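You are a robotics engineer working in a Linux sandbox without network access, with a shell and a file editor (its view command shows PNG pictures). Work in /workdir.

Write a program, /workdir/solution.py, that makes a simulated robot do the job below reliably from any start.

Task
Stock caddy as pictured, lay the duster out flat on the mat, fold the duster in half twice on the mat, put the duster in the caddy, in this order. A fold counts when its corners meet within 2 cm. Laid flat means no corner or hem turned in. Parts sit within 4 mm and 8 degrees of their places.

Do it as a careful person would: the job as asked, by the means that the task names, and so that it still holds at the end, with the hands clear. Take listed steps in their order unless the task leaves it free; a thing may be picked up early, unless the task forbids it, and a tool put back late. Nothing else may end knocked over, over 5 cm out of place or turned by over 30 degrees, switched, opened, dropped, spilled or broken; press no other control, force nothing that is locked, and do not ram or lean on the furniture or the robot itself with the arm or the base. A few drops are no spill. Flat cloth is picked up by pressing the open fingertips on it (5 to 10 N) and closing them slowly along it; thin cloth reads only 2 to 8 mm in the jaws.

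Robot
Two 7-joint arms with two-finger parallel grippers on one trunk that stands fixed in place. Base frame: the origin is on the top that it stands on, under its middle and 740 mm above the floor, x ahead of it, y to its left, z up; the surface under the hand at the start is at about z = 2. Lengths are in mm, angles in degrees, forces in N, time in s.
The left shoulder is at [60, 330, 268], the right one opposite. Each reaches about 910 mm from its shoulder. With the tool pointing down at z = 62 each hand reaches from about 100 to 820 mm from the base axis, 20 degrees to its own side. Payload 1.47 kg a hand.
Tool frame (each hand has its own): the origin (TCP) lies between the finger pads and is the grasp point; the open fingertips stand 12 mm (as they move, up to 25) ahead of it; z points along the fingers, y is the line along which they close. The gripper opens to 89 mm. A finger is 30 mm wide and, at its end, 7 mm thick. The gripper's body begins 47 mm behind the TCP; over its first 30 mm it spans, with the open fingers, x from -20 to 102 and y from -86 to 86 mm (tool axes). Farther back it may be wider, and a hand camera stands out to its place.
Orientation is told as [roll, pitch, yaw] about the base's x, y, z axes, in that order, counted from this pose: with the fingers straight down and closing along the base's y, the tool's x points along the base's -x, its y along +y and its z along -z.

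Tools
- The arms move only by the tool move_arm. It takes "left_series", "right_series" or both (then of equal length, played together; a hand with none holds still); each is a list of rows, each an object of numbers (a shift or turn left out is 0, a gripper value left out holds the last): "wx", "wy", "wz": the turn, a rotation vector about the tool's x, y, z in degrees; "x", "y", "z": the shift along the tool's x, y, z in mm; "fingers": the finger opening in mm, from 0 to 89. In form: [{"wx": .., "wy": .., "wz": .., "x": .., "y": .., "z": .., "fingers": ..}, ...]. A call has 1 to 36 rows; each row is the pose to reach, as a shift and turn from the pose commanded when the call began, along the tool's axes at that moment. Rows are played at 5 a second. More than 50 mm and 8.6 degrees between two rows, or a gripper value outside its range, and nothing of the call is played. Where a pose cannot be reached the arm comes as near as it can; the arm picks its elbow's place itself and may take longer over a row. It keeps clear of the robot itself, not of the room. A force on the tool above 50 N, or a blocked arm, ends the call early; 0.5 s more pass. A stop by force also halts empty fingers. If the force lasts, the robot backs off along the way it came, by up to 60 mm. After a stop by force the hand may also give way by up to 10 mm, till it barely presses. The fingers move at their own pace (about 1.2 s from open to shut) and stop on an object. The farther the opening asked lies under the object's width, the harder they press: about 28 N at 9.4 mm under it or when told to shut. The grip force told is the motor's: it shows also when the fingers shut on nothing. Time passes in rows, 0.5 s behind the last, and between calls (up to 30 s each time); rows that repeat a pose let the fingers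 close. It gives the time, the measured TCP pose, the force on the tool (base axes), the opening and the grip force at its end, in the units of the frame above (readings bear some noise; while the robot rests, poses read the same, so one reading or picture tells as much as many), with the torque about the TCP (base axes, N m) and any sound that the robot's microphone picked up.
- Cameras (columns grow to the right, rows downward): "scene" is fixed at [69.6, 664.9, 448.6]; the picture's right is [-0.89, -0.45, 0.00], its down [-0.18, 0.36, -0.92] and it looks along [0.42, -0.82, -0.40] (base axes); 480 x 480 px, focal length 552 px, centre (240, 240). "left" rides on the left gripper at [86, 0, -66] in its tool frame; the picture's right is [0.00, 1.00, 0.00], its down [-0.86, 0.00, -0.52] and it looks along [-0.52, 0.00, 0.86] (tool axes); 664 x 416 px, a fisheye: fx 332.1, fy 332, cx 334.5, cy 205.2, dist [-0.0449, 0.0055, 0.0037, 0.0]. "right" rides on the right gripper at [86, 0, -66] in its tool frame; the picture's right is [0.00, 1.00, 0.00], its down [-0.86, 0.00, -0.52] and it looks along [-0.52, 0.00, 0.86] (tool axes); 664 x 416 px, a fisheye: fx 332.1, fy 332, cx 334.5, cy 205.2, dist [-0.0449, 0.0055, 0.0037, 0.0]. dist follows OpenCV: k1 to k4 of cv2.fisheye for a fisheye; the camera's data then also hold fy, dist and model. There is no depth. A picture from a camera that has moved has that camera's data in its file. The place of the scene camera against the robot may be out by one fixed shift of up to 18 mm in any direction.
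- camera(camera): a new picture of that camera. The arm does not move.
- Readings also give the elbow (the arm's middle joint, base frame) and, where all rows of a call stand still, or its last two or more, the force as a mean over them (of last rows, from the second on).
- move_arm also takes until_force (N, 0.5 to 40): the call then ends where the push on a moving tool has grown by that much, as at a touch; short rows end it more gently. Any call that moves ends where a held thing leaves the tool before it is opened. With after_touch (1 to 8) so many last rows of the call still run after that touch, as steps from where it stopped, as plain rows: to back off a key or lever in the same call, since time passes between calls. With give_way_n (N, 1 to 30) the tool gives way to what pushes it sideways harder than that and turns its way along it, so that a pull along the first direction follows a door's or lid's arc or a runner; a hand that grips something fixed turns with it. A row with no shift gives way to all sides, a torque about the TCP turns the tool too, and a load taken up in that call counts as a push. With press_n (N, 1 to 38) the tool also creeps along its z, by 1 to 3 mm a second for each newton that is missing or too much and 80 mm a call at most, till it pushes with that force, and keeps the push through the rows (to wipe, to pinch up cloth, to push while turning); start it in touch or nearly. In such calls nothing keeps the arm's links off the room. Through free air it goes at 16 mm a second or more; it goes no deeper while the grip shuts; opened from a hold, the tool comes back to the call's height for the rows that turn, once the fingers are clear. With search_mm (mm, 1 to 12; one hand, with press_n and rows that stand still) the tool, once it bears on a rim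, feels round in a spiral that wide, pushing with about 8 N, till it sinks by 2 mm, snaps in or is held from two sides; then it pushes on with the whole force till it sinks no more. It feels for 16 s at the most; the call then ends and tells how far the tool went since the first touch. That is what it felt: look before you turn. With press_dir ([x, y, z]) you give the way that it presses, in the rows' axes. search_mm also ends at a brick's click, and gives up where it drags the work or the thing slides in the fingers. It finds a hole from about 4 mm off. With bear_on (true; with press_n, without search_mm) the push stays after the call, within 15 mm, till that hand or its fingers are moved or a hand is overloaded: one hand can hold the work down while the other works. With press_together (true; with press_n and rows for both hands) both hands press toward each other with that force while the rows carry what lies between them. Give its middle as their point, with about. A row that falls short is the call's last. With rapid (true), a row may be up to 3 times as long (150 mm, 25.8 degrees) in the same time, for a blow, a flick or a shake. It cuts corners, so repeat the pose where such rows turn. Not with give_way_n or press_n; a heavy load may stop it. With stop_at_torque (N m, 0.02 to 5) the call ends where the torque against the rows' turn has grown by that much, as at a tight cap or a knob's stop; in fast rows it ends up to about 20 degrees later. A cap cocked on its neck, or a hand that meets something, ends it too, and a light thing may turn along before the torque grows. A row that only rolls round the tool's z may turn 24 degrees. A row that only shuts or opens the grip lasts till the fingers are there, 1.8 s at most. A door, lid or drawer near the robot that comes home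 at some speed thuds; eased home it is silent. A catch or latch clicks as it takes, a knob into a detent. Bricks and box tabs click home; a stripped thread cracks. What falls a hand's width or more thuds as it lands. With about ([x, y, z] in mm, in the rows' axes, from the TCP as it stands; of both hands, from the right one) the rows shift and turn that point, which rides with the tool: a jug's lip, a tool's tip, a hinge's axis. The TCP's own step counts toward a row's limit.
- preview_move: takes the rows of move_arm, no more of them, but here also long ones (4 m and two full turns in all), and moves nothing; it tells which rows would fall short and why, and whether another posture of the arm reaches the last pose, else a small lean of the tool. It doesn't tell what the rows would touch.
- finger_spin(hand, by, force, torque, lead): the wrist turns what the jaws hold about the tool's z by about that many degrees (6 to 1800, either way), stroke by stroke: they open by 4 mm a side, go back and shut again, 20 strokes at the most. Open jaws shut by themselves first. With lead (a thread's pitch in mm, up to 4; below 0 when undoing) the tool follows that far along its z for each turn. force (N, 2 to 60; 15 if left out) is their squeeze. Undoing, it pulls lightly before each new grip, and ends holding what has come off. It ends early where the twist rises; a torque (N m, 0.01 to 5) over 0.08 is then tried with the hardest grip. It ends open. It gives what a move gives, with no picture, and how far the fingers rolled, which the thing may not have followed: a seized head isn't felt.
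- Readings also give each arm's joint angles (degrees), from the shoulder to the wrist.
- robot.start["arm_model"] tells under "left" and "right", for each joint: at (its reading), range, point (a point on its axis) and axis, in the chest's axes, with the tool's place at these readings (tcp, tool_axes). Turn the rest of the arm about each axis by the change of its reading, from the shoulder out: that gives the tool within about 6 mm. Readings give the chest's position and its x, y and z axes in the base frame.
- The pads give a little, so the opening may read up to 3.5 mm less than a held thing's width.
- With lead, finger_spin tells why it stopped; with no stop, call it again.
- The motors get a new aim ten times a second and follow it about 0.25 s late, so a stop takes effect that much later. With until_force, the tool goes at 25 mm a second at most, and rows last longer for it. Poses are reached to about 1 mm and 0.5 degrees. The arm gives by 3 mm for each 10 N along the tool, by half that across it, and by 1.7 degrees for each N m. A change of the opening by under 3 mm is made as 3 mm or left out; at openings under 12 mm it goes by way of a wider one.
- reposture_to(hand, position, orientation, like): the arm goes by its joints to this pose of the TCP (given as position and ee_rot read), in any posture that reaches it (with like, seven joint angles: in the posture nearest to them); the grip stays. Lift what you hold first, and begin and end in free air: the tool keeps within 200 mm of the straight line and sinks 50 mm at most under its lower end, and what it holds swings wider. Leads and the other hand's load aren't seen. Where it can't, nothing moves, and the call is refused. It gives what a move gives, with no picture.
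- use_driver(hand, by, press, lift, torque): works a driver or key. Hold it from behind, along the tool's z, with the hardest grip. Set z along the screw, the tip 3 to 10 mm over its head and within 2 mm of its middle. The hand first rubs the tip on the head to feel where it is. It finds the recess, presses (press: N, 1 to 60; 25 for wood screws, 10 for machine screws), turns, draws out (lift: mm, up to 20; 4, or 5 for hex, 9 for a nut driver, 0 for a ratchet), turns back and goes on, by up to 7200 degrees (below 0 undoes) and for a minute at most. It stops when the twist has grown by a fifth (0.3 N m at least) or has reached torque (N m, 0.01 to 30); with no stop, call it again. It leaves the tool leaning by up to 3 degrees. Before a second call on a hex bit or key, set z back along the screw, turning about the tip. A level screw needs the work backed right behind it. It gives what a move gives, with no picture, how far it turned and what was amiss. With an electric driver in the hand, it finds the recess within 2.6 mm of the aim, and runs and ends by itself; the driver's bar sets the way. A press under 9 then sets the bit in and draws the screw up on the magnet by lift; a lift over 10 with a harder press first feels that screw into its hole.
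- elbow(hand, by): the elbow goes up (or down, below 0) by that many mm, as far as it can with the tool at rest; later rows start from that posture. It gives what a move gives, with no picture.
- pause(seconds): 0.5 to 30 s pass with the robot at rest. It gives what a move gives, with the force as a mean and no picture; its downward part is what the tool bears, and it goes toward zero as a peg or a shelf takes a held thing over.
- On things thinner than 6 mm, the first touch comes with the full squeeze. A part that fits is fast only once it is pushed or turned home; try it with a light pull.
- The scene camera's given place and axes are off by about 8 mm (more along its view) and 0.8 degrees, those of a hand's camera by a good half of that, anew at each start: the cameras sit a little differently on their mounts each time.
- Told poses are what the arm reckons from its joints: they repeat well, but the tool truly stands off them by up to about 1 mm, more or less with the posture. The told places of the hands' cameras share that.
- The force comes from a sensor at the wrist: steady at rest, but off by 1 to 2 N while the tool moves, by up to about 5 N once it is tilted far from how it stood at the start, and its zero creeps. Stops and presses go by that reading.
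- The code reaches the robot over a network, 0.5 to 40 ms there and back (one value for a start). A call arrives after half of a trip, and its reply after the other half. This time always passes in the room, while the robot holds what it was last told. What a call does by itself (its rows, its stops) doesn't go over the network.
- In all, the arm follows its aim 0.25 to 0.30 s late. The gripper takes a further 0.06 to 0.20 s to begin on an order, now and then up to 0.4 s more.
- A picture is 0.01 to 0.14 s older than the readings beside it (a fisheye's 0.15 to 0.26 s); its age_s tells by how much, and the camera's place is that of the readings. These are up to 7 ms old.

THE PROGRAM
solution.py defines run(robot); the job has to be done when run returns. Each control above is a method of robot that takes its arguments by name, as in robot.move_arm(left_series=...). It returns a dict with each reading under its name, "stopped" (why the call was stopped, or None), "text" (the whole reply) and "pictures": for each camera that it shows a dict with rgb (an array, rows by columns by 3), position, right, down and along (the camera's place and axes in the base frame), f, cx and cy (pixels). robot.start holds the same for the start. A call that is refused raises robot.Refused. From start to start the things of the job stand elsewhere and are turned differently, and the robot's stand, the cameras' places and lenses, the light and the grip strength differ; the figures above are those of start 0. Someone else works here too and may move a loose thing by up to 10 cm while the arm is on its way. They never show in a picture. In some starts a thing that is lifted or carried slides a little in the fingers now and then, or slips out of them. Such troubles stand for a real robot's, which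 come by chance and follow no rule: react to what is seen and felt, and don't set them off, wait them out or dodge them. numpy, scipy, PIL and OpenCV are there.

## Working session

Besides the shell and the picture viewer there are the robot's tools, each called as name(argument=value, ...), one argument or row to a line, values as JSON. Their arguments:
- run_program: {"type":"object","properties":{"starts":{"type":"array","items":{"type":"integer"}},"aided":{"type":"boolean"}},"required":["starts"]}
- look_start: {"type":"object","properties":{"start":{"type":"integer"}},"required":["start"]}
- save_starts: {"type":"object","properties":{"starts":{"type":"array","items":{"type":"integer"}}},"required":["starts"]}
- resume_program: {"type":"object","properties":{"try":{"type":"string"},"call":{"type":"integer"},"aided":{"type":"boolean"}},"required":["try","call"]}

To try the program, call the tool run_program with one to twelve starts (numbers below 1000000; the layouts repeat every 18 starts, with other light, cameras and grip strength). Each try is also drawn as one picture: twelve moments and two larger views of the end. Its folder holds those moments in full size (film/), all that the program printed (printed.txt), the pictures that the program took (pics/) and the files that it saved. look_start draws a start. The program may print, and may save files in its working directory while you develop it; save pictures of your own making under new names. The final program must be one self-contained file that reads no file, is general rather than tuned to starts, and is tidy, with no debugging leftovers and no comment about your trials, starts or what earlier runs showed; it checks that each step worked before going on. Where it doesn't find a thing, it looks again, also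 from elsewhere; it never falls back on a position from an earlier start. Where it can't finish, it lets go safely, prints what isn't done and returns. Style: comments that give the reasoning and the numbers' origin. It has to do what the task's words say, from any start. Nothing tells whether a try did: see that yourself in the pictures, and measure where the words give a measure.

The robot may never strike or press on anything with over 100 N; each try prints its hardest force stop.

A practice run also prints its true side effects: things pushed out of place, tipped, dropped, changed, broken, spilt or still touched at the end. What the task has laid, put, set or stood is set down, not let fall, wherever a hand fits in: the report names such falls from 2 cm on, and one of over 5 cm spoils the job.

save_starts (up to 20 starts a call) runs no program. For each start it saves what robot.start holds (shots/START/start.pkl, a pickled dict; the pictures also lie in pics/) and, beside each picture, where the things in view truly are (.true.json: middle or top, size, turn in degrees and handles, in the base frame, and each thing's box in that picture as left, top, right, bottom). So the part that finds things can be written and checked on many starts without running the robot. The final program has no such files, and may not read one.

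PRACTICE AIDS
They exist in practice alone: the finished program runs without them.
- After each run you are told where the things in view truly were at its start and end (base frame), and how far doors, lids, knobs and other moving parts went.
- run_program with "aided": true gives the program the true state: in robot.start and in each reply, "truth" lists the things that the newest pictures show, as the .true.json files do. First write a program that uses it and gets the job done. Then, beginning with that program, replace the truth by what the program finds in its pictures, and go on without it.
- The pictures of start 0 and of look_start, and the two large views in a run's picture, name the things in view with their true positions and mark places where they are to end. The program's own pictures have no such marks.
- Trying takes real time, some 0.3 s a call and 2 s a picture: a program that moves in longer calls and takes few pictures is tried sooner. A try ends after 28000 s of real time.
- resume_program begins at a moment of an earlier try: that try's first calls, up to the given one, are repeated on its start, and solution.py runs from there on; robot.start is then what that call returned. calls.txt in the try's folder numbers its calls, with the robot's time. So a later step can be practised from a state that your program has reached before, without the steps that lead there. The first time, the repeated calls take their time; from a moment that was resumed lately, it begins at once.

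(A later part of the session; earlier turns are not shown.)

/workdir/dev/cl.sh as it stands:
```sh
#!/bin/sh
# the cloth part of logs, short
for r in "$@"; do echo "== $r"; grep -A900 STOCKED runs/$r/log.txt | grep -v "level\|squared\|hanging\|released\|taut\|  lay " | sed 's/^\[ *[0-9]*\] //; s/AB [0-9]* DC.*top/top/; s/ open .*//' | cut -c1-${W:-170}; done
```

```bash
cd /workdir && ls dev && wc -l dev/p[0-9]_*.py dev/q[0-9]_*.py && sh dev/cl.sh 054_start2 054_start4 054_start9
```

```text
base0.py
c1.py
c10.py
c11.py
c12.py
c13.py
c14.py
c15.py
c16.py
c17.py
c18.py
c19.py
c2.py
c20.py
c21.py
c3.py
c4.py
c5.py
c6.py
c7.py
c8.py
c9.py
cl.sh
d1.py
d2.py
d3.py
dbg.py
e1.py
e2.py
e3.py
e4.py
e5.py
e6.py
geo.py
lib.py
mk.sh
mont.py
old_p8.txt
old_p9.txt
old_p9b.txt
p0_head.py
p1_motion.py
p2_view.py
p3_fix.py
p4_items.py
p5_bench.py
p6_stock.py
p7_sheet.py
p8_hands.py
p9_lay.py
q0_flat.py
q1_fold.py
rep.sh
states.py
t1.py
t10.py
t2.py
t3.py
t4.py
t5.py
t6.py
t7.py
t8.py
t9.py
zoom.py
    64 dev/p0_head.py
   247 dev/p1_motion.py
   159 dev/p2_view.py
   147 dev/p3_fix.py
   173 dev/p4_items.py
   162 dev/p5_bench.py
   334 dev/p6_stock.py
   122 dev/p7_sheet.py
   224 dev/p8_hands.py
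   198 dev/p9_lay.py
    99 dev/q0_flat.py
   133 dev/q1_fold.py
  2062 total
== 054_start2
STOCKED 234.5
LOOK 0.24 t 245 [[311,153,11],[273,82,23],[110,74,1],[196,190,1]] top 58 0.25
    False [ 94. 166. 118. 159.] [79.  2. 56.  3.] 48.5 [205. 105. -18.] [167. 161.] [1.4, 1.4, 3.4, 3.6, 4.3]
TRAIL [{'right': ([270, 138, 28], 24)}, {'right': ([560, 120, 33], 0)}]
pinched [7.6] t 274 [[314,156,11],[280,88,14],[110,74,1],[185,198,1]] top 48 0.27
LOOK 0.37 t 295 [[612,140,4],[565,56,10],[330,113,1],[459,166,1]] top 37 0.38
    False [242.  96. 254. 115.] [64.  8. 34.  2.] 41.4 [468. 116. -17.] [258. 146.] [0.6, 1.5, 3.3, 4.5, 4.7]
PAIR way -1 span 193 splay 8 {'left': ([361, 94], 165, 'C36'), 'right': ([531, 77], 173, 'D39')}
pinched [4.8, 6.8] t 326 [[619,109,8],[558,65,31],[332,110,5],[459,168,1]] top 35 0.35
LOOK 0.64 t 354 [[348,-209,3],[198,-179,23],[217,82,1],[394,61,4]] top 30 0.65
    False [152. 268. 193. 266.] [13. 11. 16. 41.] 35.7 [277. -58.  -8.] [198. 280.] [0.2, 0.4, 2.2, 4.0]
PAIR way 1 span 226 splay 0 {'left': ([369, 41], 261, 'B31'), 'right': ([330, -181], 76, 'A32')}
pinched [4.8, 4.0] t 390 [[338,-205,2],[198,-179,23],[219,83,1],[386,55,1]] top 32 0.6
LOOK 0.89 t 420 [[573,142,1],[319,134,3],[319,407,9],[562,408,3]] top 17 0.89
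    False [248. 261. 239. 268.] [ 8. 14. 12.  8.] 12.9 [442. 273.   1.] [252. 277.] [0.7, 0.8, 1.2, 1.3]
STRETCH 1 [{'l': [547, 389], 'r': [557, 157]}, {'l': [612, 398], 'r': [613, 142]}]
slid None [array([-0.9, -0.6,  1.6]), array([-0.4, -0.7,  2.3])] t 446 [[618,131,1],[345,115,2],[333,388,11],[594,406,2]] top 12 0.99
LOOK 0.97 t 459 [[615,131,1],[345,115,2],[333,388,11],[594,406,2]] top 12 0.98
    False [265. 270. 257. 267.] [4. 7. 9. 8.] 6.0 [471. 260.   4.] [270. 273.] [0.5, 0.5, 0.6, 1.0]
STRETCH -1 [{'l': [340, 372], 'r': [352, 133]}, {'l': [304, 395], 'r': [305, 139]}]
slid None [array([ 0.6, -2. ,  3.2]), array([1. , 1.5, 2.6])] t 477 [[571,126,1],[300,123,1],[297,405,1],[569,401,2]] top 7 0.99
LOOK 0.97 t 490 [[571,126,1],[300,123,1],[297,400,6],[566,401,2]] top 9 0.98
    True [265. 268. 263. 270.] [5. 8. 2. 6.] 4.5 [435. 262.   0.] [271. 273.] [0.4, 0.5, 0.6, 1.1]
DRAW [{'r': [320, 142]}, {'r': [192, 5]}]
slid None [array([0.6, 0.1, 2.6])] t 507 [[447,-3,1],[173,-13,2],[166,265,6],[435,272,2]] top 9 1.0
LOOK 0.97 t 517 [[446,-3,1],[174,-13,1],[166,264,6],[434,272,2]] top 9 1.0
    True [265. 269. 262. 271.] [5. 8. 3. 4.] 4.9 [306. 130.   2.] [270. 274.] [0.4, 0.5, 0.7, 0.7]
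DRAW [{'r': [305, 9]}, {'r': [305, -311]}]
slid None [array([0.3, 1.6, 3. ])] t 536 [[446,-16,1],[174,-19,3],[169,252,6],[433,259,2]] top 9 0.98
LOOK 0.96 t 550 [[446,-16,1],[174,-19,3],[169,252,6],[433,259,2]] top 9 0.98
    True [266. 270. 259. 266.] [ 5. 11.  5.  7.] 7.8 [307. 119.   1.] [270. 273.] [0.4, 0.5, 0.6, 1.4]
DRAW [{'r': [306, -2]}, {'r': [305, -311]}]
slid None [array([0.2, 1.8, 3.2])] t 569 [[445,-16,1],[174,-19,3],[169,252,6],[433,259,2]] top 9 0.98
LOOK 0.96 t 582 [[445,-16,1],[174,-19,3],[169,252,6],[433,259,2]] top 9 0.98
    True [265. 269. 259. 265.] [4. 9. 5. 8.] 6.2 [307. 118.   1.] [269. 273.] [0.5, 0.5, 0.6, 1.3]
DRAW [{'r': [306, -2]}, {'r': [305, -311]}]
slid None [array([0.4, 1.8, 2.9])] t 601 [[445,-16,1],[174,-19,3],[169,252,6],[433,259,2]] top 9 0.98
LOOK 0.96 t 615 [[445,-16,1],[174,-19,3],[169,252,6],[433,259,2]] top 9 0.98
    True [265. 269. 259. 265.] [4. 9. 5. 7.] 6.7 [307. 118.   1.] [269. 273.] [0.5, 0.7, 0.7, 1.4]
DRAW [{'r': [306, -2]}, {'r': [305, -311]}]
slid None [array([-0.1, -0.3,  0.4])] t 635 [[445,-16,1],[174,-19,3],[169,252,6],[433,259,2]] top 9 0.98
LOOK 0.96 t 649 [[445,-16,1],[174,-19,3],[169,252,6],[433,259,2]] top 9 0.98
    True [266. 269. 260. 265.] [4. 9. 5. 7.] 6.9 [307. 118.   1.] [269. 273.] [0.4, 0.6, 0.7, 1.2]
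DRAW [{'r': [306, -2]}, {'r': [305, -311]}]
slid None [array([0.2, 0.2, 0.8])] t 669 [[445,-16,1],[174,-19,3],[169,252,6],[434,259,2]] top 9 0.98
LOOK 0.96 t 683 [[445,-16,1],[174,-19,3],[169,252,6],[434,259,2]] top 9 0.98
    True [265. 269. 260. 265.] [4. 8. 5. 9.] 5.4 [306. 118.   1.] [270. 273.] [0.5, 0.5, 0.5, 1.4]
DRAW [{'r': [306, -2]}, {'r': [305, -311]}]
slid None [array([-1.3,  2. ,  3.9])] t 703 [[445,-16,1],[174,-19,3],[169,252,6],[434,259,2]] top 9 0.98
LOOK 0.96 t 717 [[445,-16,1],[174,-19,3],[169,252,6],[434,259,2]] top 9 0.98
    True [265. 269. 260. 265.] [4. 8. 5. 9.] 5.6 [306. 118.   1.] [269. 273.] [0.6, 0.6, 0.7, 1.4]
DRAW [{'r': [306, -2]}, {'r': [305, -311]}]
slid None [array([-0.1,  2.1,  3.6])] t 737 [[445,-16,1],[174,-19,3],[169,252,6],[434,259,2]] top 9 0.98
LOOK 0.96 t 751 [[445,-16,1],[174,-19,3],[169,252,6],[434,259,2]] top 9 0.98
    True [265. 269. 259. 265.] [5. 8. 5. 9.] 5.3 [306. 117.   1.] [269. 273.] [0.5, 0.5, 0.7, 1.4]
DRAW [{'r': [306, -2]}, {'r': [305, -311]}]
slid None [array([-0.9,  2. ,  3.6])] t 771 [[445,-16,1],[175,-19,3],[169,252,6],[434,259,2]] top 9 0.98
CRASH Traceback (most recent call last):
  File "solution.py", line 2098, in run
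    try: drive(robot)
         ~~~~~^^^^^^^
  File "solution.py", line 2111, in drive
    s=f.lay_flat(np.array(mid,float)); log('FLAT',a.reading['t'])
  File "solution.py", line 1927, in lay_flat
    raise Trouble("the duster would not lie flat on the mat")
<run_path>.Trouble: the duster would not lie flat on the mat

== 054_start4
STOCKED 271.1
LOOK 0.25 t 279 [[351,48,1],[299,-10,20],[159,-67,1],[164,65,16]] top 50 0.26
    False [215.  45. 165. 127.] [46. 18. 22.  7.] 47.9 [251.  11.   9.] [201. 132.] [0.8, 1.6, 2.1, 2.3]
TRAIL [{'left': ([318, 56, 28], 206)}, {'left': ([560, 70, 33], 180)}]
pinched [8.4] t 303 [[358,88,3],[315,35,8],[250,-69,1],[180,45,16]] top 53 0.24
LOOK 0.24 t 320 [[612,70,1],[546,34,14],[438,-12,2],[410,87,8]] top 51 0.25
    False [186.  76. 167. 101.] [20. 28. 17.  2.] 27.4 [507.  74.  20.] [186. 111.] [0.2, 1.3, 2.3]
PAIR way 1 span 140 splay 24 {'left': ([575, 79], 205, 'A37 D54'), 'right': ([454, 24], 207, 'C39')}
pinched [0.0, 2.7] t 349 [[604,82,1],[543,34,12],[446,0,13],[411,82,18]] top 49 0.21
pinched [0.0] t 369 [[599,86,1],[537,37,12],[445,0,13],[408,80,19]] top 50 0.21
TROUBLE the fingers came up empty
LOOK 0.24 t 381 [[607,69,1],[535,33,11],[450,-18,4],[402,91,18]] top 52 0.25
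    False [176.  74. 173. 116.] [ 7. 45. 15.  7.] 32.4 [497.  78.  28.] [186. 118.] [0.3, 1.3, 3.1, 4.7]
PAIR way 1 span 138 splay 24 {'left': ([571, 77], 208, 'A36 D57'), 'right': ([449, 25], 229, 'C43')}
pinched [0.0, 2.7] t 435 [[602,75,1],[535,32,12],[451,1,26],[404,97,18]] top 53 0.21
pinched [6.5] t 458 [[597,75,6],[533,25,13],[451,1,26],[408,103,18]] top 51 0.21
LOOK 0.55 t 490 [[404,276,5],[444,207,20],[541,-22,10],[315,85,4]] top 31 0.56
    False [244. 260. 122. 229.] [  7. 128.   6.  12.] 91.4 [475. 135. -26.] [249. 239.] [0.7, 1.4, 3.6, 4.3]
PAIR way -1 span 187 splay 16 {'left': ([421, 257], 243, 'A25 D55'), 'right': ([346, 103], 248, 'B35')}
pinched [2.4, 1.9] t 512 [[418,279,1],[434,212,12],[534,-19,15],[324,83,1]] top 34 0.51
LOOK 0.77 t 543 [[333,182,1],[464,163,1],[518,-78,12],[268,-59,2]] top 36 0.78
    False [247. 258. 178. 234.] [ 3. 58. 53. 10.] 56.9 [402.  63.  -3.] [249. 268.] [1.0, 1.3, 2.2, 2.7]
PAIR way 1 span 224 splay 0 {'left': ([466, 170], 127, 'D7'), 'right': ([497, -51], 90, 'C33')}
SHORT of Pose(position=array([497.51, -51.7 , 110.  ]), yaw=90.00004542347273, lean=array([0., 0.])) t=553.4 right [452.0, -189.0, 180.6] [-0.2, 0.4, 147.4] F [-0.2, 0.1,
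pinched [2.7, 2.7] t 584 [[332,183,1],[478,154,1],[508,-79,4],[269,-60,4]] top 36 0.76
LOOK 0.83 t 612 [[260,69,2],[457,8,11],[480,-228,4],[238,-197,7]] top 26 0.84
    False [238. 276. 196. 261.] [ 4. 49.  9. 15.] 26.9 [369. -78.  -5.] [240. 282.] [0.9, 1.2, 2.0, 4.4]
STRETCH 1 [{'l': [456, 33], 'r': [470, -211]}, {'l': [527, 63], 'r': [528, -192]}]
slid None [array([-0.8, -0.5,  2.7]), array([-0.2,  0.1,  1.5])] t 631 [[315,100,2],[519,39,1],[550,-207,10],[283,-166,7]] top 15 0.92
LOOK 0.91 t 641 [[315,100,2],[521,37,1],[549,-204,10],[283,-166,7]] top 18 0.92
    False [265. 271. 224. 262.] [ 3. 50.  9. 10.] 38.6 [432. -51.  -7.] [267. 278.] [0.7, 1.0, 1.0, 1.2]
STRETCH -1 [{'l': [320, 81], 'r': [292, -150]}, {'l': [245, 58], 'r': [246, -197]}]
slid None [array([ 1.1, -0.7,  3. ]), array([0.9, 1.7, 2.6])] t 659 [[243,79,1],[469,35,1],[519,-199,9],[245,-204,2]] top 12 0.97
LOOK 0.95 t 670 [[242,76,1],[469,35,1],[519,-199,9],[246,-201,5]] top 12 0.96
    False [269. 271. 229. 271.] [ 2. 48.  4.  6.] 30.3 [380. -62.   1.] [274. 275.] [0.3, 0.3, 0.5, 2.6]
PAIR way -1 span 231 splay 0 {'left': ([262, 52], 267, 'A31'), 'right': ([267, -178], 88, 'B31')}
pinched [1.9, 0.0] t 700 [[263,75,1],[450,31,1],[499,-204,8],[242,-194,5]] top 19 0.88
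pinched [2.4] t 722 [[263,75,1],[444,25,1],[477,-215,9],[240,-180,11]] top 21 0.85
LOOK 0.87 t 754 [[188,108,1],[391,38,1],[396,-203,8],[159,-153,6]] top 17 0.89
    False [239. 274. 211. 260.] [ 4. 45.  8. 29.] 26.5 [292. -46.  -8.] [255. 278.] [0.5, 0.7, 0.9, 3.3]
STRETCH -1 None
PAIR way 1 span 190 splay 0 {'left': ([406, 11], 261, 'D30'), 'right': ([377, -176], 83, 'C32')}
pinched [1.9, 2.7] t 781 [[194,112,1],[409,50,3],[387,-202,2],[159,-154,6]] top 27 0.85
LOOK 0.87 t 809 [[240,4,1],[453,-26,1],[481,-274,2],[232,-268,8]] top 18 0.89
    False [244. 266. 222. 269.] [ 5. 23. 10.  6.] 15.1 [ 357. -135.   -1.] [247. 276.] [0.3, 0.7, 1.4, 1.5]
STRETCH 1 [{'l': [463, -19], 'r': [470, -257]}, {'l': [525, -2], 'r': [525, -258]}]
slid None [array([-0.6, -0.7,  2.9]), array([-0.4,  0.9,  1.6])] t 830 [[290,24,1],[510,-18,1],[536,-275,1],[267,-247,8]] top 10 0.97
LOOK 0.95 t 839 [[290,24,1],[512,-23,1],[537,-270,2],[268,-247,8]] top 10 0.97
    False [265. 264. 232. 268.] [ 5. 40.  9.  8.] 22.8 [ 410. -123.   -4.] [269. 276.] [0.4, 0.7, 1.2, 4.2]
STRETCH -1 [{'l': [300, 3], 'r': [280, -237]}, {'l': [237, -11], 'r': [237, -267]}]
slid None [array([0.6, 0.3, 0.7]), array([ 0.9, -0.3,  3.1])] t 857 [[235,9,1],[472,-13,1],[524,-253,5],[255,-262,6]] top 11 0.97
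LOOK 0.96 t 867 [[239,9,1],[472,-13,1],[524,-253,5],[255,-262,6]] top 11 0.97
    False [264. 266. 237. 267.] [ 4. 39.  5. 10.] 21.9 [ 381. -122.    3.] [271. 274.] [0.5, 0.9, 1.1, 4.6]
PAIR way -1 span 227 splay 0 {'left': ([261, -12], 88, 'A31'), 'right': ([276, -239], 91, 'B31')}
pinched [2.4, 1.9] t 894 [[252,8,1],[455,-12,1],[510,-251,6],[262,-256,3]] top 19 0.88
LOOK 0.88 t 925 [[175,110,1],[388,100,1],[447,-139,3],[191,-149,5]] top 16 0.89
    False [248. 263. 217. 256.] [ 7. 39. 13. 12.] 21.6 [309. -13.   4.] [252. 276.] [1.2, 1.8, 2.9, 4.2]
STRETCH -1 [{'l': [191, 94], 'r': [207, -135]}, {'l': [121, 105], 'r': [135, -150]}]
slid None [array([0. , 0.3, 0.6]), array([-0.1, -0.4,  0.8])] t 944 [[159,111,1],[388,100,1],[447,-139,3],[179,-155,7]] top 15 0.95
LOOK 0.94 t 954 [[159,111,1],[388,100,1],[447,-139,3],[179,-155,7]] top 15 0.95
    False [262. 263. 233. 264.] [ 7. 39.  9.  8.] 20.8 [301. -13.   4.] [266. 276.] [1.0, 1.2, 1.6, 3.7]
STRETCH 1 [{'l': [397, 109], 'r': [435, -122]}, {'l': [467, 106], 'r': [468, -149]}]
slid None [array([-0.7, -0.8,  3.1]), array([-0.6,  1.4,  3.5])] t 974 [[225,136,1],[453,94,1],[475,-164,2],[207,-136,7]] top 9 0.97
CRASH Traceback (most recent call last):
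  File "solution.py", line 2098, in run
    try: drive(robot)
         ~~~~~^^^^^^^
  File "solution.py", line 2111, in drive
    s=f.lay_flat(np.array(mid,float)); log('FLAT',a.reading['t'])
  File "solution.py", line 1927, in lay_flat
    raise Trouble("the duster would not lie flat on the mat")
<run_path>.Trouble: the duster would not lie flat on the mat

== 054_start9
STOCKED 207.8
LOOK 0.25 t 218 [[162,186,1],[172,107,19],[18,69,2],[10,177,1]] top 57 0.25
    False [144.  81. 161. 138.] [67. 11.  7. 27.] 53.7 [100. 116.   8.] [168. 144.] [2.0, 3.4, 3.9]
TRAIL [{'right': ([155, 127, 27], 4)}, {'right': ([560, 70, 33], 0)}]
pinched [2.6] t 234 [[182,182,1],[170,116,4],[18,69,2],[13,177,1]] top 55 0.24
LOOK 0.41 t 257 [[525,29,10],[577,60,1],[352,99,1],[293,169,3]] top 39 0.41
    False [203.  85. 287. 149.] [97. 27.  7. 60.] 48.3 [431.  81. -15.] [303. 142.] [1.8, 1.9, 4.3]
PAIR way -1 span 103 splay 24 {'left': ([322, 154], 250, 'B33'), 'right': ([342, 58], 93, 'C41')}
pinched [5.0, 2.0] t 292 [[517,36,10],[570,60,1],[336,100,1],[300,156,1]] top 38 0.37
LOOK 0.59 t 323 [[459,174,1],[414,-16,1],[282,16,1],[207,108,1]] top 35 0.59
    False [201. 201. 266. 142.] [62. 10. 17. 55.] 53.4 [352.  71.   9.] [270. 201.] [1.7, 2.2, 3.5]
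PAIR way -1 span 219 splay 8 {'left': ([440, 163], 191, 'A21'), 'right': ([246, 129], 206, 'B45')}
pinched [2.3, 2.0] t 348 [[470,162,2],[414,-15,1],[289,19,1],[207,107,3]] top 31 0.57
LOOK 0.75 t 381 [[266,263,3],[439,185,1],[438,-33,7],[285,11,1]] top 29 0.76
    False [193. 248. 202. 275.] [25. 61.  2. 24.] 30.3 [357. 112.  -4.] [230. 283.] [2.0, 3.8, 3.8, 4.4]
PAIR way -1 span 225 splay 0 {'left': ([273, 229], 268, 'A34'), 'right': ([272, 4], 269, 'B14')}
pinched [5.9, 7.3] t 414 [[258,268,6],[433,185,1],[425,-53,9],[272,17,1]] top 23 0.75
LOOK 0.72 t 443 [[232,320,2],[412,239,1],[423,2,8],[330,67,6]] top 22 0.72
    False [163. 272. 200. 285.] [ 8. 54.  2. 80.] 57.2 [330. 159.  -8.] [242. 284.] [0.7, 2.4, 2.7, 3.3]
PAIR way 1 span 182 splay 0 {'left': ([435, 210], 260, 'D36'), 'right': ([406, 30], 81, 'C33')}
pinched [2.3, 2.0] t 474 [[235,319,6],[415,254,1],[412,5,1],[333,68,4]] top 21 0.67
LOOK 0.88 t 504 [[236,301,2],[497,280,1],[481,17,8],[291,44,6]] top 20 0.89
    False [212. 258. 254. 272.] [ 9. 13.  6. 50.] 35.7 [359. 157.  -3.] [262. 273.] [1.0, 1.6, 1.8, 1.8]
STRETCH 1 None
PAIR way -1 span 124 splay 0 {'left': ([252, 166], 285, ''), 'right': ([286, 47], 106, 'B5')}
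pinched [2.0, 2.3] t 535 [[223,286,1],[491,279,1],[477,11,8],[284,56,3]] top 17 0.86
LOOK 0.75 t 565 [[296,139,1],[439,147,1],[366,-58,2],[246,15,11]] top 29 0.75
    False [168. 263. 182. 221.] [30. 36. 74. 59.] 39.2 [329.  79. -18.] [244. 271.] [3.1, 3.3, 3.6]
PAIR way 1 span 191 splay 0 {'left': ([436, 162], 257, 'D16'), 'right': ([396, -24], 77, 'C45')}
pinched [5.3, 2.3] t 596 [[294,141,5],[435,148,1],[408,-74,5],[248,14,9]] top 27 0.72
LOOK 0.82 t 626 [[343,379,1],[546,314,4],[575,102,1],[352,131,1]] top 26 0.83
    False [212. 264. 209. 263.] [ 9. 43.  9. 40.] 25.3 [455. 234.  -3.] [248. 275.] [1.1, 2.7, 3.8, 4.2]
STRETCH 1 None
PAIR way -1 span 225 splay 0 {'left': ([364, 354], 266, 'A32'), 'right': ([371, 129], 107, 'B19')}
pinched [2.3, 5.6] t 665 [[357,379,1],[545,314,2],[566,92,1],[340,124,1]] top 22 0.82
LOOK 0.84 t 695 [[229,267,1],[437,202,1],[453,-23,23],[243,28,1]] top 23 0.85
    False [204. 267. 211. 271.] [ 5. 48.  5. 52.] 27.8 [344. 118.  -5.] [250. 278.] [0.6, 1.8, 1.8]
STRETCH -1 None
PAIR way -1 span 119 splay 0 {'left': ([246, 139], 276, ''), 'right': ([260, 21], 85, 'B18')}
pinched [2.3, 2.6] t 723 [[215,260,1],[434,197,1],[441,-41,1],[246,33,1]] top 21 0.83
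LOOK 0.77 t 752 [[298,163,11],[427,139,1],[400,-72,2],[197,16,1]] top 27 0.77
    False [215. 247. 154. 241.] [17. 44. 55. 44.] 32.2 [323.  81. -17.] [243. 264.] [1.4, 2.8, 4.8]
PAIR way 1 span 172 splay 0 {'left': ([437, 117], 251, 'D23'), 'right': ([383, -45], 76, 'C31')}
pinched [5.6, 2.3] t 783 [[300,165,12],[434,146,1],[390,-70,2],[187,16,1]] top 29 0.76
LOOK 0.83 t 815 [[326,392,1],[531,367,1],[571,125,2],[335,143,1]] top 27 0.85
    False [220. 274. 216. 253.] [ 7. 23. 13. 35.] 17.4 [446. 258.   0.] [242. 279.] [1.6, 2.4, 2.7, 3.5]
STRETCH 1 None
PAIR way -1 span 219 splay 0 {'left': ([347, 370], 270, 'A30'), 'right': ([358, 151], 92, 'B25')}
pinched [2.3, 5.6] t 855 [[345,394,0],[530,366,1],[570,126,2],[345,132,1]] top 26 0.84
LOOK 0.84 t 885 [[242,268,4],[441,232,1],[488,-2,1],[233,9,1]] top 26 0.85
    False [247. 256. 211. 255.] [ 8. 45. 11. 18.] 23.2 [362. 133.   0.] [249. 276.] [1.9, 2.0, 2.1, 4.8]
STRETCH -1 [{'l': [257, 252], 'r': [252, 22]}, {'l': [200, 255], 'r': [200, 0]}]
slid None [array([-0.9,  0.7,  7. ]), array([-0.3,  0.4, -0.2])] t 904 [[190,268,0],[423,239,1],[478,7,1],[210,-4,4]] top 11 0.97
LOOK 0.96 t 914 [[191,267,1],[422,240,1],[478,8,1],[210,-4,4]] top 11 0.96
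    False [262. 256. 242. 267.] [ 8. 43.  5. 12.] 21.8 [336. 137.   4.] [270. 276.] [0.8, 0.9, 1.1, 4.6]
STRETCH 1 None
PAIR way 1 span 294 splay 0 {'left': ([440, 224], 225, 'D23'), 'right': ([233, 15], 225, 'B30')}
pinched [0.0, 0.0] t 943 [[204,267,1],[432,230,1],[473,9,1],[209,-6,4]] top 14 0.91
pinched [3.6, 1.7] t 972 [[209,254,1],[437,227,1],[471,19,1],[212,-6,9]] top 24 0.82
LOOK 0.51 t 1002 [[368,257,9],[525,392,2],[408,280,1],[568,101,1]] top 24 0.51
    False [170. 316.  67. 223.] [  9.   9.  81. 160.] 80.4 [468. 258.   0.] [194. 329.] [0.7, 2.4, 2.7]
PAIR way -1 span 196 splay 0 {'left': ([400, 259], 311, 'C21 A32'), 'right': ([540, 122], 315, 'B35')}
pinched [2.3, 6.3] t 1033 [[377,269,2],[529,384,2],[398,270,1],[566,102,12]] top 23 0.45
CRASH Traceback (most recent call last):
  File "solution.py", line 2098, in run
    try: drive(robot)
         ~~~~~^^^^^^^
  File "solution.py", line 2111, in drive
    s=f.lay_flat(np.array(mid,float)); log('FLAT',a.reading['t'])
  File "solution.py", line 1927, in lay_flat
    raise Trouble("the duster would not lie flat on the mat")
<run_path>.Trouble: the duster would not lie flat on the mat
```

```bash
cd /workdir && cat dev/p0_head.py dev/p1_motion.py dev/p7_sheet.py
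```

```text
"""Stock the cleaning caddy, lay the duster flat, fold it twice and put it in the caddy.

Lengths are in mm, angles in degrees, forces in N, all in the base frame.
"""
from collections import namedtuple
from functools import partial
from itertools import permutations, product

import cv2
import numpy as np
from scipy import ndimage
from scipy.optimize import least_squares, minimize
from scipy.spatial.transform import Rotation

HANDS = ("left", "right")
UP = np.array([0.0, 0.0, 1.0])


class Trouble(Exception):
    """A step that did not work out."""


def other(hand):
    return "left" if hand == "right" else "right"


def unit(v):
    v = np.asarray(v, float)
    return v / (np.linalg.norm(v, axis=-1, keepdims=True) + 1e-12)


def dist(a, b):
    return float(np.linalg.norm(np.subtract(a, b)))


def heading(v):
    return float(np.degrees(np.arctan2(v[1], v[0])))


def bearing(angle):
    """The level unit vector with that heading."""
    return np.array([np.cos(np.radians(angle)), np.sin(np.radians(angle))])


def leftward(v):
    """A level vector turned by a quarter turn to the left."""
    v = np.asarray(v, float)
    return np.stack([-v[..., 1], v[..., 0]], -1)


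def wrap(angle, about=0.0, period=360.0):
    return about + (angle - about + period / 2) % period - period / 2


def at_height(xy, z):
    xy = np.asarray(xy, float)[..., :2]
    return np.concatenate([xy, np.broadcast_to(z, xy.shape[:-1])[..., None]], -1)


def turn(vector):
    """The rotation matrix of a rotation vector in degrees."""
    return Rotation.from_rotvec(np.asarray(vector, float), degrees=True).as_matrix()


# ---------------------------------------------------------------------------------------------
# Poses and motion
# ---------------------------------------------------------------------------------------------

TOOL_DOWN = np.diag([-1.0, 1.0, -1.0])    # the tool's axes at roll = pitch = yaw = 0
CAMERA_AT = np.array([86.0, 0.0, -66.0])  # a hand camera in its tool frame
CAMERA_TILT = 31.0                        # it looks this far across the tool's z
ROW_TURN = 8.0                            # a row may turn 8.6 degrees
WRIST_RANGE = 165.0                       # the last joint ends at 175 degrees
OPEN = 89.0
# From the arm model: the sixth joint lies 247 mm behind the TCP and 76 mm aside, toward the base,
# and the elbow's range lets it be 139 to 648 mm from the shoulder.
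WRIST_BEHIND, WRIST_OFFSET, STRETCH = 247.0, 76.0, (135.0, 640.0)
SHOULDER_Z, UPPER_ARM, FOREARM = 268.0, 298.0, 351.0


class Pose(namedtuple("Pose", "position yaw lean")):
    """A tool pose: fingers down, turned by yaw, then leant by a level rotation vector."""

    def __new__(cls, position, yaw, lean=(0.0, 0.0)):
        return super().__new__(cls, np.array(position, float), float(yaw), np.array(lean, float))

    @property
    def axes(self):
        return turn([*self.lean, 0.0]) @ turn([0.0, 0.0, self.yaw]) @ TOOL_DOWN

    @classmethod
    def from_axes(cls, position, axes):
        pivot = np.cross(-UP, axes[:, 2])
        angle = np.degrees(np.arctan2(np.linalg.norm(pivot), -axes[2, 2]))
        lean = angle * unit(pivot)
        return cls(position, heading(-(turn(-lean) @ axes)[:, 0]), lean[:2])

    def moved(self, shift):
        return Pose(self.position + shift, self.yaw, self.lean)

    def at(self, position):
        return Pose(position, self.yaw, self.lean)

    def at_z(self, z):
        return self.at(at_height(self.position, z))

    def toward(self, other, share):
        return Pose(*(a + share * (b - a) for a, b in zip(self, other)))


def lean_toward(direction, angle):
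    """The lean that makes the fingers point that far toward a level direction."""
    return -angle * leftward(unit(np.asarray(direction)[:2]))


def camera_pose(camera, yaw, tilt=CAMERA_TILT):
    """The tool pose that puts its camera at a point; with the full tilt it looks straight down."""
    pose = Pose(camera, yaw, lean_toward(bearing(yaw), -tilt))
    return pose.moved(-pose.axes @ CAMERA_AT)


def tip_reach(opening):
    """How far the fingertips stand ahead of the TCP: 12 when open, 25 when shut, along an arc."""
    return float(np.interp(opening, [0, 20, 40, 60, 75, 89], [25.0, 24.5, 23.0, 20.0, 16.5, 12.0]))


class Arms:
    """Both arms, driven by absolute poses; keeps the newest readings."""

    def __init__(self, robot):
        self.robot = robot
        self.reading = dict(robot.start)
        self.stopped = None
        self.base = {h: np.array(robot.start["arm_model"][h]["point"][0][:2]) for h in HANDS}
        self.aim = {h: self.pose(h) for h in HANDS}  # the pose last commanded, which rows count from

    def call(self, control, **arguments):
        try:
            reply = getattr(self.robot, control)(**arguments)
        except self.robot.Refused as why:
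            raise Trouble(f"{control} was refused: {why}") from None
        self.reading.update(reply)
        self.stopped = reply["stopped"]
        return reply

    def opening(self, hand):
        return self.reading[hand + "_opening"]

    def squeeze(self, hand):
        return self.reading[hand + "_finger_force"]

    def force(self, hand):
        return np.array(self.reading[hand + "_force"])

    def torque(self, hand):
        return np.array(self.reading[hand + "_ft_torque"])

    def radius(self, hand, point):
        return dist(point[:2], self.base[hand])

    def mid_yaw(self, hand, point):
        """The yaw that has the last joint in mid-range: the camera faces away from the arm's base."""
        return heading(point[:2] - self.base[hand]) + (180.0 if hand == "left" else -180.0)

    def wrist(self, hand, point, yaw):
        """About how far from its middle the last joint stands at such a pose."""
        return abs(wrap(yaw - self.mid_yaw(hand, np.asarray(point))))

    def stretch(self, hand, pose):
        """How far the upright arm's sixth joint is from its shoulder."""
        flange = pose.position - WRIST_BEHIND * pose.axes[:, 2]
        return float(np.hypot(self.radius(hand, flange) - WRIST_OFFSET, flange[2] - SHOULDER_Z))

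    def ease(self, hand, pose):
        """How far a pose is from the limits of the upright arm, in mm or degrees; below 0 it is beyond one."""
        flange, stretch = pose.position - WRIST_BEHIND * pose.axes[:, 2], self.stretch(hand, pose)
        return min(self.radius(hand, flange) - 160, stretch - STRETCH[0], STRETCH[1] - stretch,
                   WRIST_RANGE - self.wrist(hand, flange, pose.yaw))

    def drawn_in(self, hand, pose):
        """The pose, moved toward the arm's base as far as it takes to reach it at its height."""
        inward = at_height(unit(self.base[hand] - pose.position[:2]), 0.0)
        while self.stretch(hand, pose) > STRETCH[1] and self.radius(hand, pose.position) > 400:
            pose = pose.moved(3 * inward)
        return pose

    def spheres(self, hand, pose):
        """Middles and radii of spheres round the upright arm; the joints' housings stand out sideways."""
        shoulder = at_height(self.base[hand], SHOULDER_Z)
        flange = pose.position - WRIST_BEHIND * pose.axes[:, 2]
        outward = at_height(unit((flange - shoulder)[:2]), 0.0)
        wrist = flange - WRIST_OFFSET * unit(outward - pose.axes[:, 2] * (outward @ pose.axes[:, 2]))
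        stretch, line = dist(wrist, shoulder), unit(wrist - shoulder)
        along = np.clip((stretch ** 2 + UPPER_ARM ** 2 - FOREARM ** 2) / (2 * stretch), -UPPER_ARM, UPPER_ARM)
        elbow = shoulder + along * line + np.sqrt(UPPER_ARM ** 2 - along ** 2) * np.cross(line, np.cross(UP, outward))
        middles = [*np.linspace(shoulder, shoulder - UP * 200, 3), *np.linspace(shoulder, elbow, 4)[1:],
                   *np.linspace(elbow, wrist, 5)[1:], *np.linspace(flange, pose.position, 4),
                   *(pose.position + pose.axes @ part for part in (CAMERA_AT, (0, 45, -50), (0, -45, -50)))]
        return np.array(middles), np.array([140, 65, 65, 100, 100, 110, 70, 70, 70, 90, 55, 55, 55, 30, 35, 40, 40])

    def gap(self, **poses):
        """The room between the arms, with the hands at these poses or else where they are."""
        (a, ra), (b, rb) = (self.spheres(h, poses.get(h, self.aim[h])) for h in HANDS)
        return float((np.linalg.norm(a[:, None] - b, axis=2) - ra[:, None] - rb).min())

    def pose(self, hand):
        """The measured pose. Its yaw counts whole turns, so that no move winds past the wrist's stop."""
        axes = Rotation.from_euler("xyz", self.reading[hand + "_ee_rot"], degrees=True).as_matrix()
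        pose = Pose.from_axes(self.reading[hand + "_position"], axes @ TOOL_DOWN)
        joint = self.reading[hand + "_joint angles"][6] * (1 if hand == "left" else -1)
        return Pose(pose.position, wrap(pose.yaw, self.mid_yaw(hand, pose.position) + joint), pose.lean)

    def unwound(self, hand, pose):
        return Pose(pose.position, wrap(pose.yaw, self.mid_yaw(hand, pose.position)), pose.lean)

    def rows(self, hand, poses, fingers=None):
        now = self.aim[hand]
        back = now.axes.T
        rows = []
        for pose in poses:
            shift = back @ (pose.position - now.position)
            twist = Rotation.from_matrix(back @ pose.axes).as_rotvec(degrees=True)
            row = dict(zip(("x", "y", "z", "wx", "wy", "wz"), map(float, (*shift, *twist))))
            rows.append(row if fingers is None else dict(row, fingers=float(fingers)))
        return rows

    def follow(self, paths, step=45.0, fingers=None, **options):
        """Move through way poses, {hand: [pose, ...]}, `step` mm a row; two hands keep in step."""
        tracks = {h: [self.aim[h]] for h in paths}
        for goals in zip(*paths.values()):
            legs = {h: (tracks[h][-1], self.unwound(h, goal)) for h, goal in zip(paths, goals)}
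            count = int(np.ceil(max(max(
                dist(a.position, b.position) / step,
                np.hypot(b.yaw - a.yaw, dist(a.lean, b.lean) * 1.1) / ROW_TURN, 0.01)
                for a, b in legs.values())))
            for h, (a, b) in legs.items():
                tracks[h] += [a.toward(b, k / count) for k in range(1, count + 1)]
        tracks = {h: track[1:] for h, track in tracks.items()}
        while True:
            # A call has 36 rows at most, and its turn must stay under half a revolution.
            count = min(36, *(len(track) for track in tracks.values()))
            while any(abs(track[count - 1].yaw - track[0].yaw) > 150 for track in tracks.values()):
                count -= 1
            series = {h + "_series": self.rows(h, track[:count], fingers) for h, track in tracks.items()}
            self.call("move_arm", **series, **options)
            ends = {h: track[count - 1] for h, track in tracks.items()}
            tracks = {h: track[count:] for h, track in tracks.items()}
            self.track_aims(ends)
            if self.stopped or any(self.missed(h, end) for h, end in ends.items()):
                return False
            if not any(tracks.values()):
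                return True

    def track_aims(self, goals):
        """The arm ends up to 1 mm beside its aim, at random; so trust the goal, unless it gave up on it."""
        for hand, goal in goals.items():
            now = self.pose(hand)
            goal = Pose(goal.position, wrap(goal.yaw, now.yaw), goal.lean)
            off = self.stopped or dist(now.position, goal.position) > 4 or self.missed(hand, goal)
            self.aim[hand] = goal.toward(now, 1.0 if off else 0.2)

    def missed(self, hand, goal):
        now = self.pose(hand)
        twist = np.degrees(Rotation.from_matrix(now.axes.T @ goal.axes).magnitude())
        return dist(now.position, goal.position) > 8 or twist > 4

    def go(self, hand, *poses, **options):
        self.go_both({hand: poses}, **options)

    def go_both(self, paths, **options):
        if not self.follow(paths, **options):
            raise Trouble(f"{' and '.join(paths)} hand did not arrive: {self.stopped or 'out of reach'}")

    def can_reach(self, hand, *poses):
        """Ask the robot whether the way through these poses is open to the arm."""
        track = [self.aim[hand]]
        for pose in poses:
            a, b = track[-1], self.unwound(hand, pose)
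            count = int(abs(b.yaw - a.yaw) // 60) + 1
            track += [a.toward(b, k / count) for k in range(1, count + 1)]
        reply = self.robot.preview_move(**{hand + "_series": self.rows(hand, track[1:])})
        return "fall short" not in reply["text"]

    def square_up(self, hand, tolerance=30.0):
        """Undo the elbow's drift, which brings joints to their stops and swings the wrist toward the other arm."""
        joints, pose = self.reading[hand + "_joint angles"], self.aim[hand]
        if max(abs(joints[2]), abs(joints[4])) > tolerance:
            side = 1 if hand == "left" else -1
            upright = [-side * heading(pose.position[:2] - self.base[hand]), 0.0, 0.0, joints[3], 0.0, joints[5],
                       side * (pose.yaw - self.mid_yaw(hand, pose.position))]
            angles = Rotation.from_matrix(pose.axes @ TOOL_DOWN).as_euler("xyz", degrees=True)
            t=self.reading['t']  #DBG
            try:
                self.call("reposture_to", hand=hand, position=pose.position.tolist(), orientation=angles.tolist(),
                          like=[float(angle) for angle in upright])
            except Trouble as why:
                log(why)  #DBG
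                return
            show(self,hand,'squared from %s in %.1f'%(np.round(joints),self.reading['t']-t))  #DBG
            self.track_aims({hand: pose})

    def set_fingers(self, hands, opening, **options):
        self.call("move_arm", **{h + "_series": [{"fingers": float(opening)}] for h in hands}, **options)

    def press(self, rows, force, **options):
        """Play rows, {hand: [row, ...]}, while the tools press along their z; they end where that took them."""
        reply = self.call("move_arm", **{h + "_series": rows[h] for h in rows}, press_n=force, **options)
        self.aim.update({h: self.pose(h) for h in rows})
        return reply


# ---------------------------------------------------------------------------------------------
# Seeing the duster
# ---------------------------------------------------------------------------------------------

SIDE = 274.0     # the duster is square; this is how it measures in a picture, lying flat
CLOTH_Z = 3.0    # the height of its outline where it lies flat

# A corner of the outline: its two hems leave it `ahead` (counterclockwise) and `behind`, the cloth ends
# `blunt` mm short of where they meet, and `flaw` is small where it looks like one of the cloth's own.
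Corner = namedtuple("Corner", "point index ahead behind blunt flaw")


def duster_mask(view):
    return view.colour((36, 60), sat=(0.42, 1.0), val=(0.08, 9.0))


def find_duster(view):
    """The middle of the largest yellow patch on the table, or None."""
    found = patches(TABLE.draw(view, duster_mask(view), 15.0) > 0.5, 4000 / TABLE.cell ** 2)
    return TABLE.points[found[0]].mean(0) if found else None


class Sheet:
    """The duster as a view from above shows it: its outline and its corners."""

    def __init__(self, view, middle, z=CLOTH_Z):
        self.view = view
        self.grid = grid = Grid(middle - 300, middle + 300, 1.0)
        rgb = grid.draw(view, view.rgb, z)
        near = ndimage.binary_dilation(patches(grid.draw(view, duster_mask(view), z) > 0.5, 1)[0], iterations=4)
        # Red less blue, as a share of both, is 0.5 on the cloth in light and shade, and 0 on the table.
        yellow = ndimage.gaussian_filter((rgb[..., 0] - rgb[..., 2]) / (rgb[..., 0] + rgb[..., 2] + 0.02), 0.8)
        self.mask = ndimage.binary_fill_holes(patches(near & (yellow > 0.45 * np.median(yellow[near])), 1)[0])
        self.share = float(self.mask.sum()) / SIDE ** 2
        self.middle = grid.points[self.mask].mean(0)
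        self.depth = ndimage.distance_transform_edt(self.mask)
        self.outline = self.evenly(grid.outline(self.mask))
        outward = -leftward(self.along(np.arange(len(self.outline)), 4))
        self.whole = view.sees(at_height(self.outline + 6 * outward, z)).mean() > 0.98
        # The smallest rectangle round it; of its four turns, the one nearest to the robot's own.
        centre, _, angle = cv2.minAreaRect(self.outline.astype(np.float32))
        self.box = Frame(*centre, wrap(angle, period=90))
        self.size = np.ptp(self.box.local(self.outline), axis=0)
        # What sticks out along its diagonals: far right, far left, near left and near right.
        self.quad = np.array([self.outline[np.argmax(self.outline @ bearing(self.box.angle + diagonal))]
                              for diagonal in (-45, 45, 135, 225)])
        self.corners = self.find_corners()

    @staticmethod
    def evenly(points):
        """A closed outline, smoothed, counterclockwise and with a point every mm."""
        points = ndimage.gaussian_filter1d(points, 1.2, axis=0, mode="wrap")
        if np.sum(leftward(points) * np.roll(points, -1, 0)) < 0:
            points = points[::-1]
        points = np.vstack([points, points[:1]])
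        way = np.concatenate([[0], np.cumsum(np.linalg.norm(np.diff(points, axis=0), axis=1))])
        return np.column_stack([np.interp(np.arange(0, way[-1], 1.0), way, points[:, k]) for k in range(2)])

    def at(self, index):
        return self.outline[np.asarray(index, int) % len(self.outline)]

    def along(self, index, span=8):
        return unit(self.at(np.add(index, span)) - self.at(np.subtract(index, span)))

    def inside(self, point, inset):
        """The place nearest to a point that lies so far inside the outline."""
        deep = self.grid.points[self.depth >= min(inset, self.depth.max())]
        return deep[np.argmin(np.linalg.norm(deep - point, axis=1))]

    def share_beyond(self, point, direction):
        """How much of the cloth's area shows beyond a point, in that direction."""
        return float(np.sum((self.grid.points[self.mask][::16] - point) @ direction > 0)) * 16 / SIDE ** 2

    def tips(self):
        """Where the outline sticks out: the corners of its hull."""
        hull = cv2.convexHull(self.outline.astype(np.float32))
        return cv2.approxPolyDP(hull, 6.0, True)[:, 0].astype(float)

    def bends(self, span):
        """By how much the outline turns left at each of its points, from `span` before it to `span` after."""
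        index = np.arange(len(self.outline))
        before, after = self.along(index - span, span - 1), self.along(index + span, span - 1)
        bend = np.degrees(np.arctan2(np.sum(leftward(before) * after, 1), np.sum(before * after, 1)))
        return ndimage.gaussian_filter1d(bend, span / 3.5, mode="wrap")

    def line(self, first, last):
        """The line through a stretch of outline: a point, the direction and how far the stretch strays."""
        points = self.at(np.arange(min(first, last), max(first, last)))
        middle = points.mean(0)
        direction = np.linalg.svd(points - middle, full_matrices=False)[2][0]
        direction *= np.sign(direction @ (self.at(last) - self.at(first)))
        return middle, direction, float(np.std((points - middle) @ leftward(direction)))

    def find_corners(self):
        """The outline's convex bends, best first: sharp ones, and at a coarser scale those with a curled tip."""
        found = []
        for span, near, far, tip, penalty in ((7, 5, 32, 2.0, 0.0), (24, 24, 70, 17.0, 0.8)):
            bend = self.bends(span)
            for k in np.flatnonzero((bend > 45) & (bend == ndimage.maximum_filter1d(bend, 4 * span, mode="wrap"))):
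                (a, u, stray_a), (b, v, stray_b) = self.line(k + near, k + far), self.line(k - near, k - far)
                angle = np.degrees(np.arccos(np.clip(u @ v, -1, 1)))
                if 40 < angle < 135:
                    point = a + u * np.linalg.solve(np.column_stack([u, -v]), b - a)[0]
                    blunt = np.linalg.norm(self.at(np.arange(k - near - 3, k + near + 4)) - point, axis=1).min()
                    flaw = abs(angle - 90) / 12 + max(blunt - tip, 0) / 1.5 + max(stray_a, stray_b) + penalty
                    found.append(Corner(point, int(k), u, v, float(blunt), float(flaw)))
        corners = []
        for corner in sorted(found, key=lambda corner: corner.flaw):
            if all(dist(corner.point, better.point) > 28 for better in corners):
                corners.append(corner)
        return corners

    def is_flat(self):
        """Whether it shows all of its square. The least that can be turned in, a strip 23 mm wide or a
        corner cut that far back, shortens a side or blunts a corner; a ridge leaves a notch in the outline."""
        sides = np.linalg.norm(self.quad - np.roll(self.quad, 1, axis=0), axis=1)
        blunt = (self.size - np.abs(2 * self.box.local(self.quad))).sum(1) / 2
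        notch = (self.size / 2 - np.abs(self.box.local(self.outline))).min(1)
        self.dbg=(sides.round(),blunt.round(),notch.max().round(1))  #DBG
        return self.whole and sides.min() > SIDE - 15 and np.ptp(sides) < 13 and blunt.max() < 13 and notch.max() < 9
```

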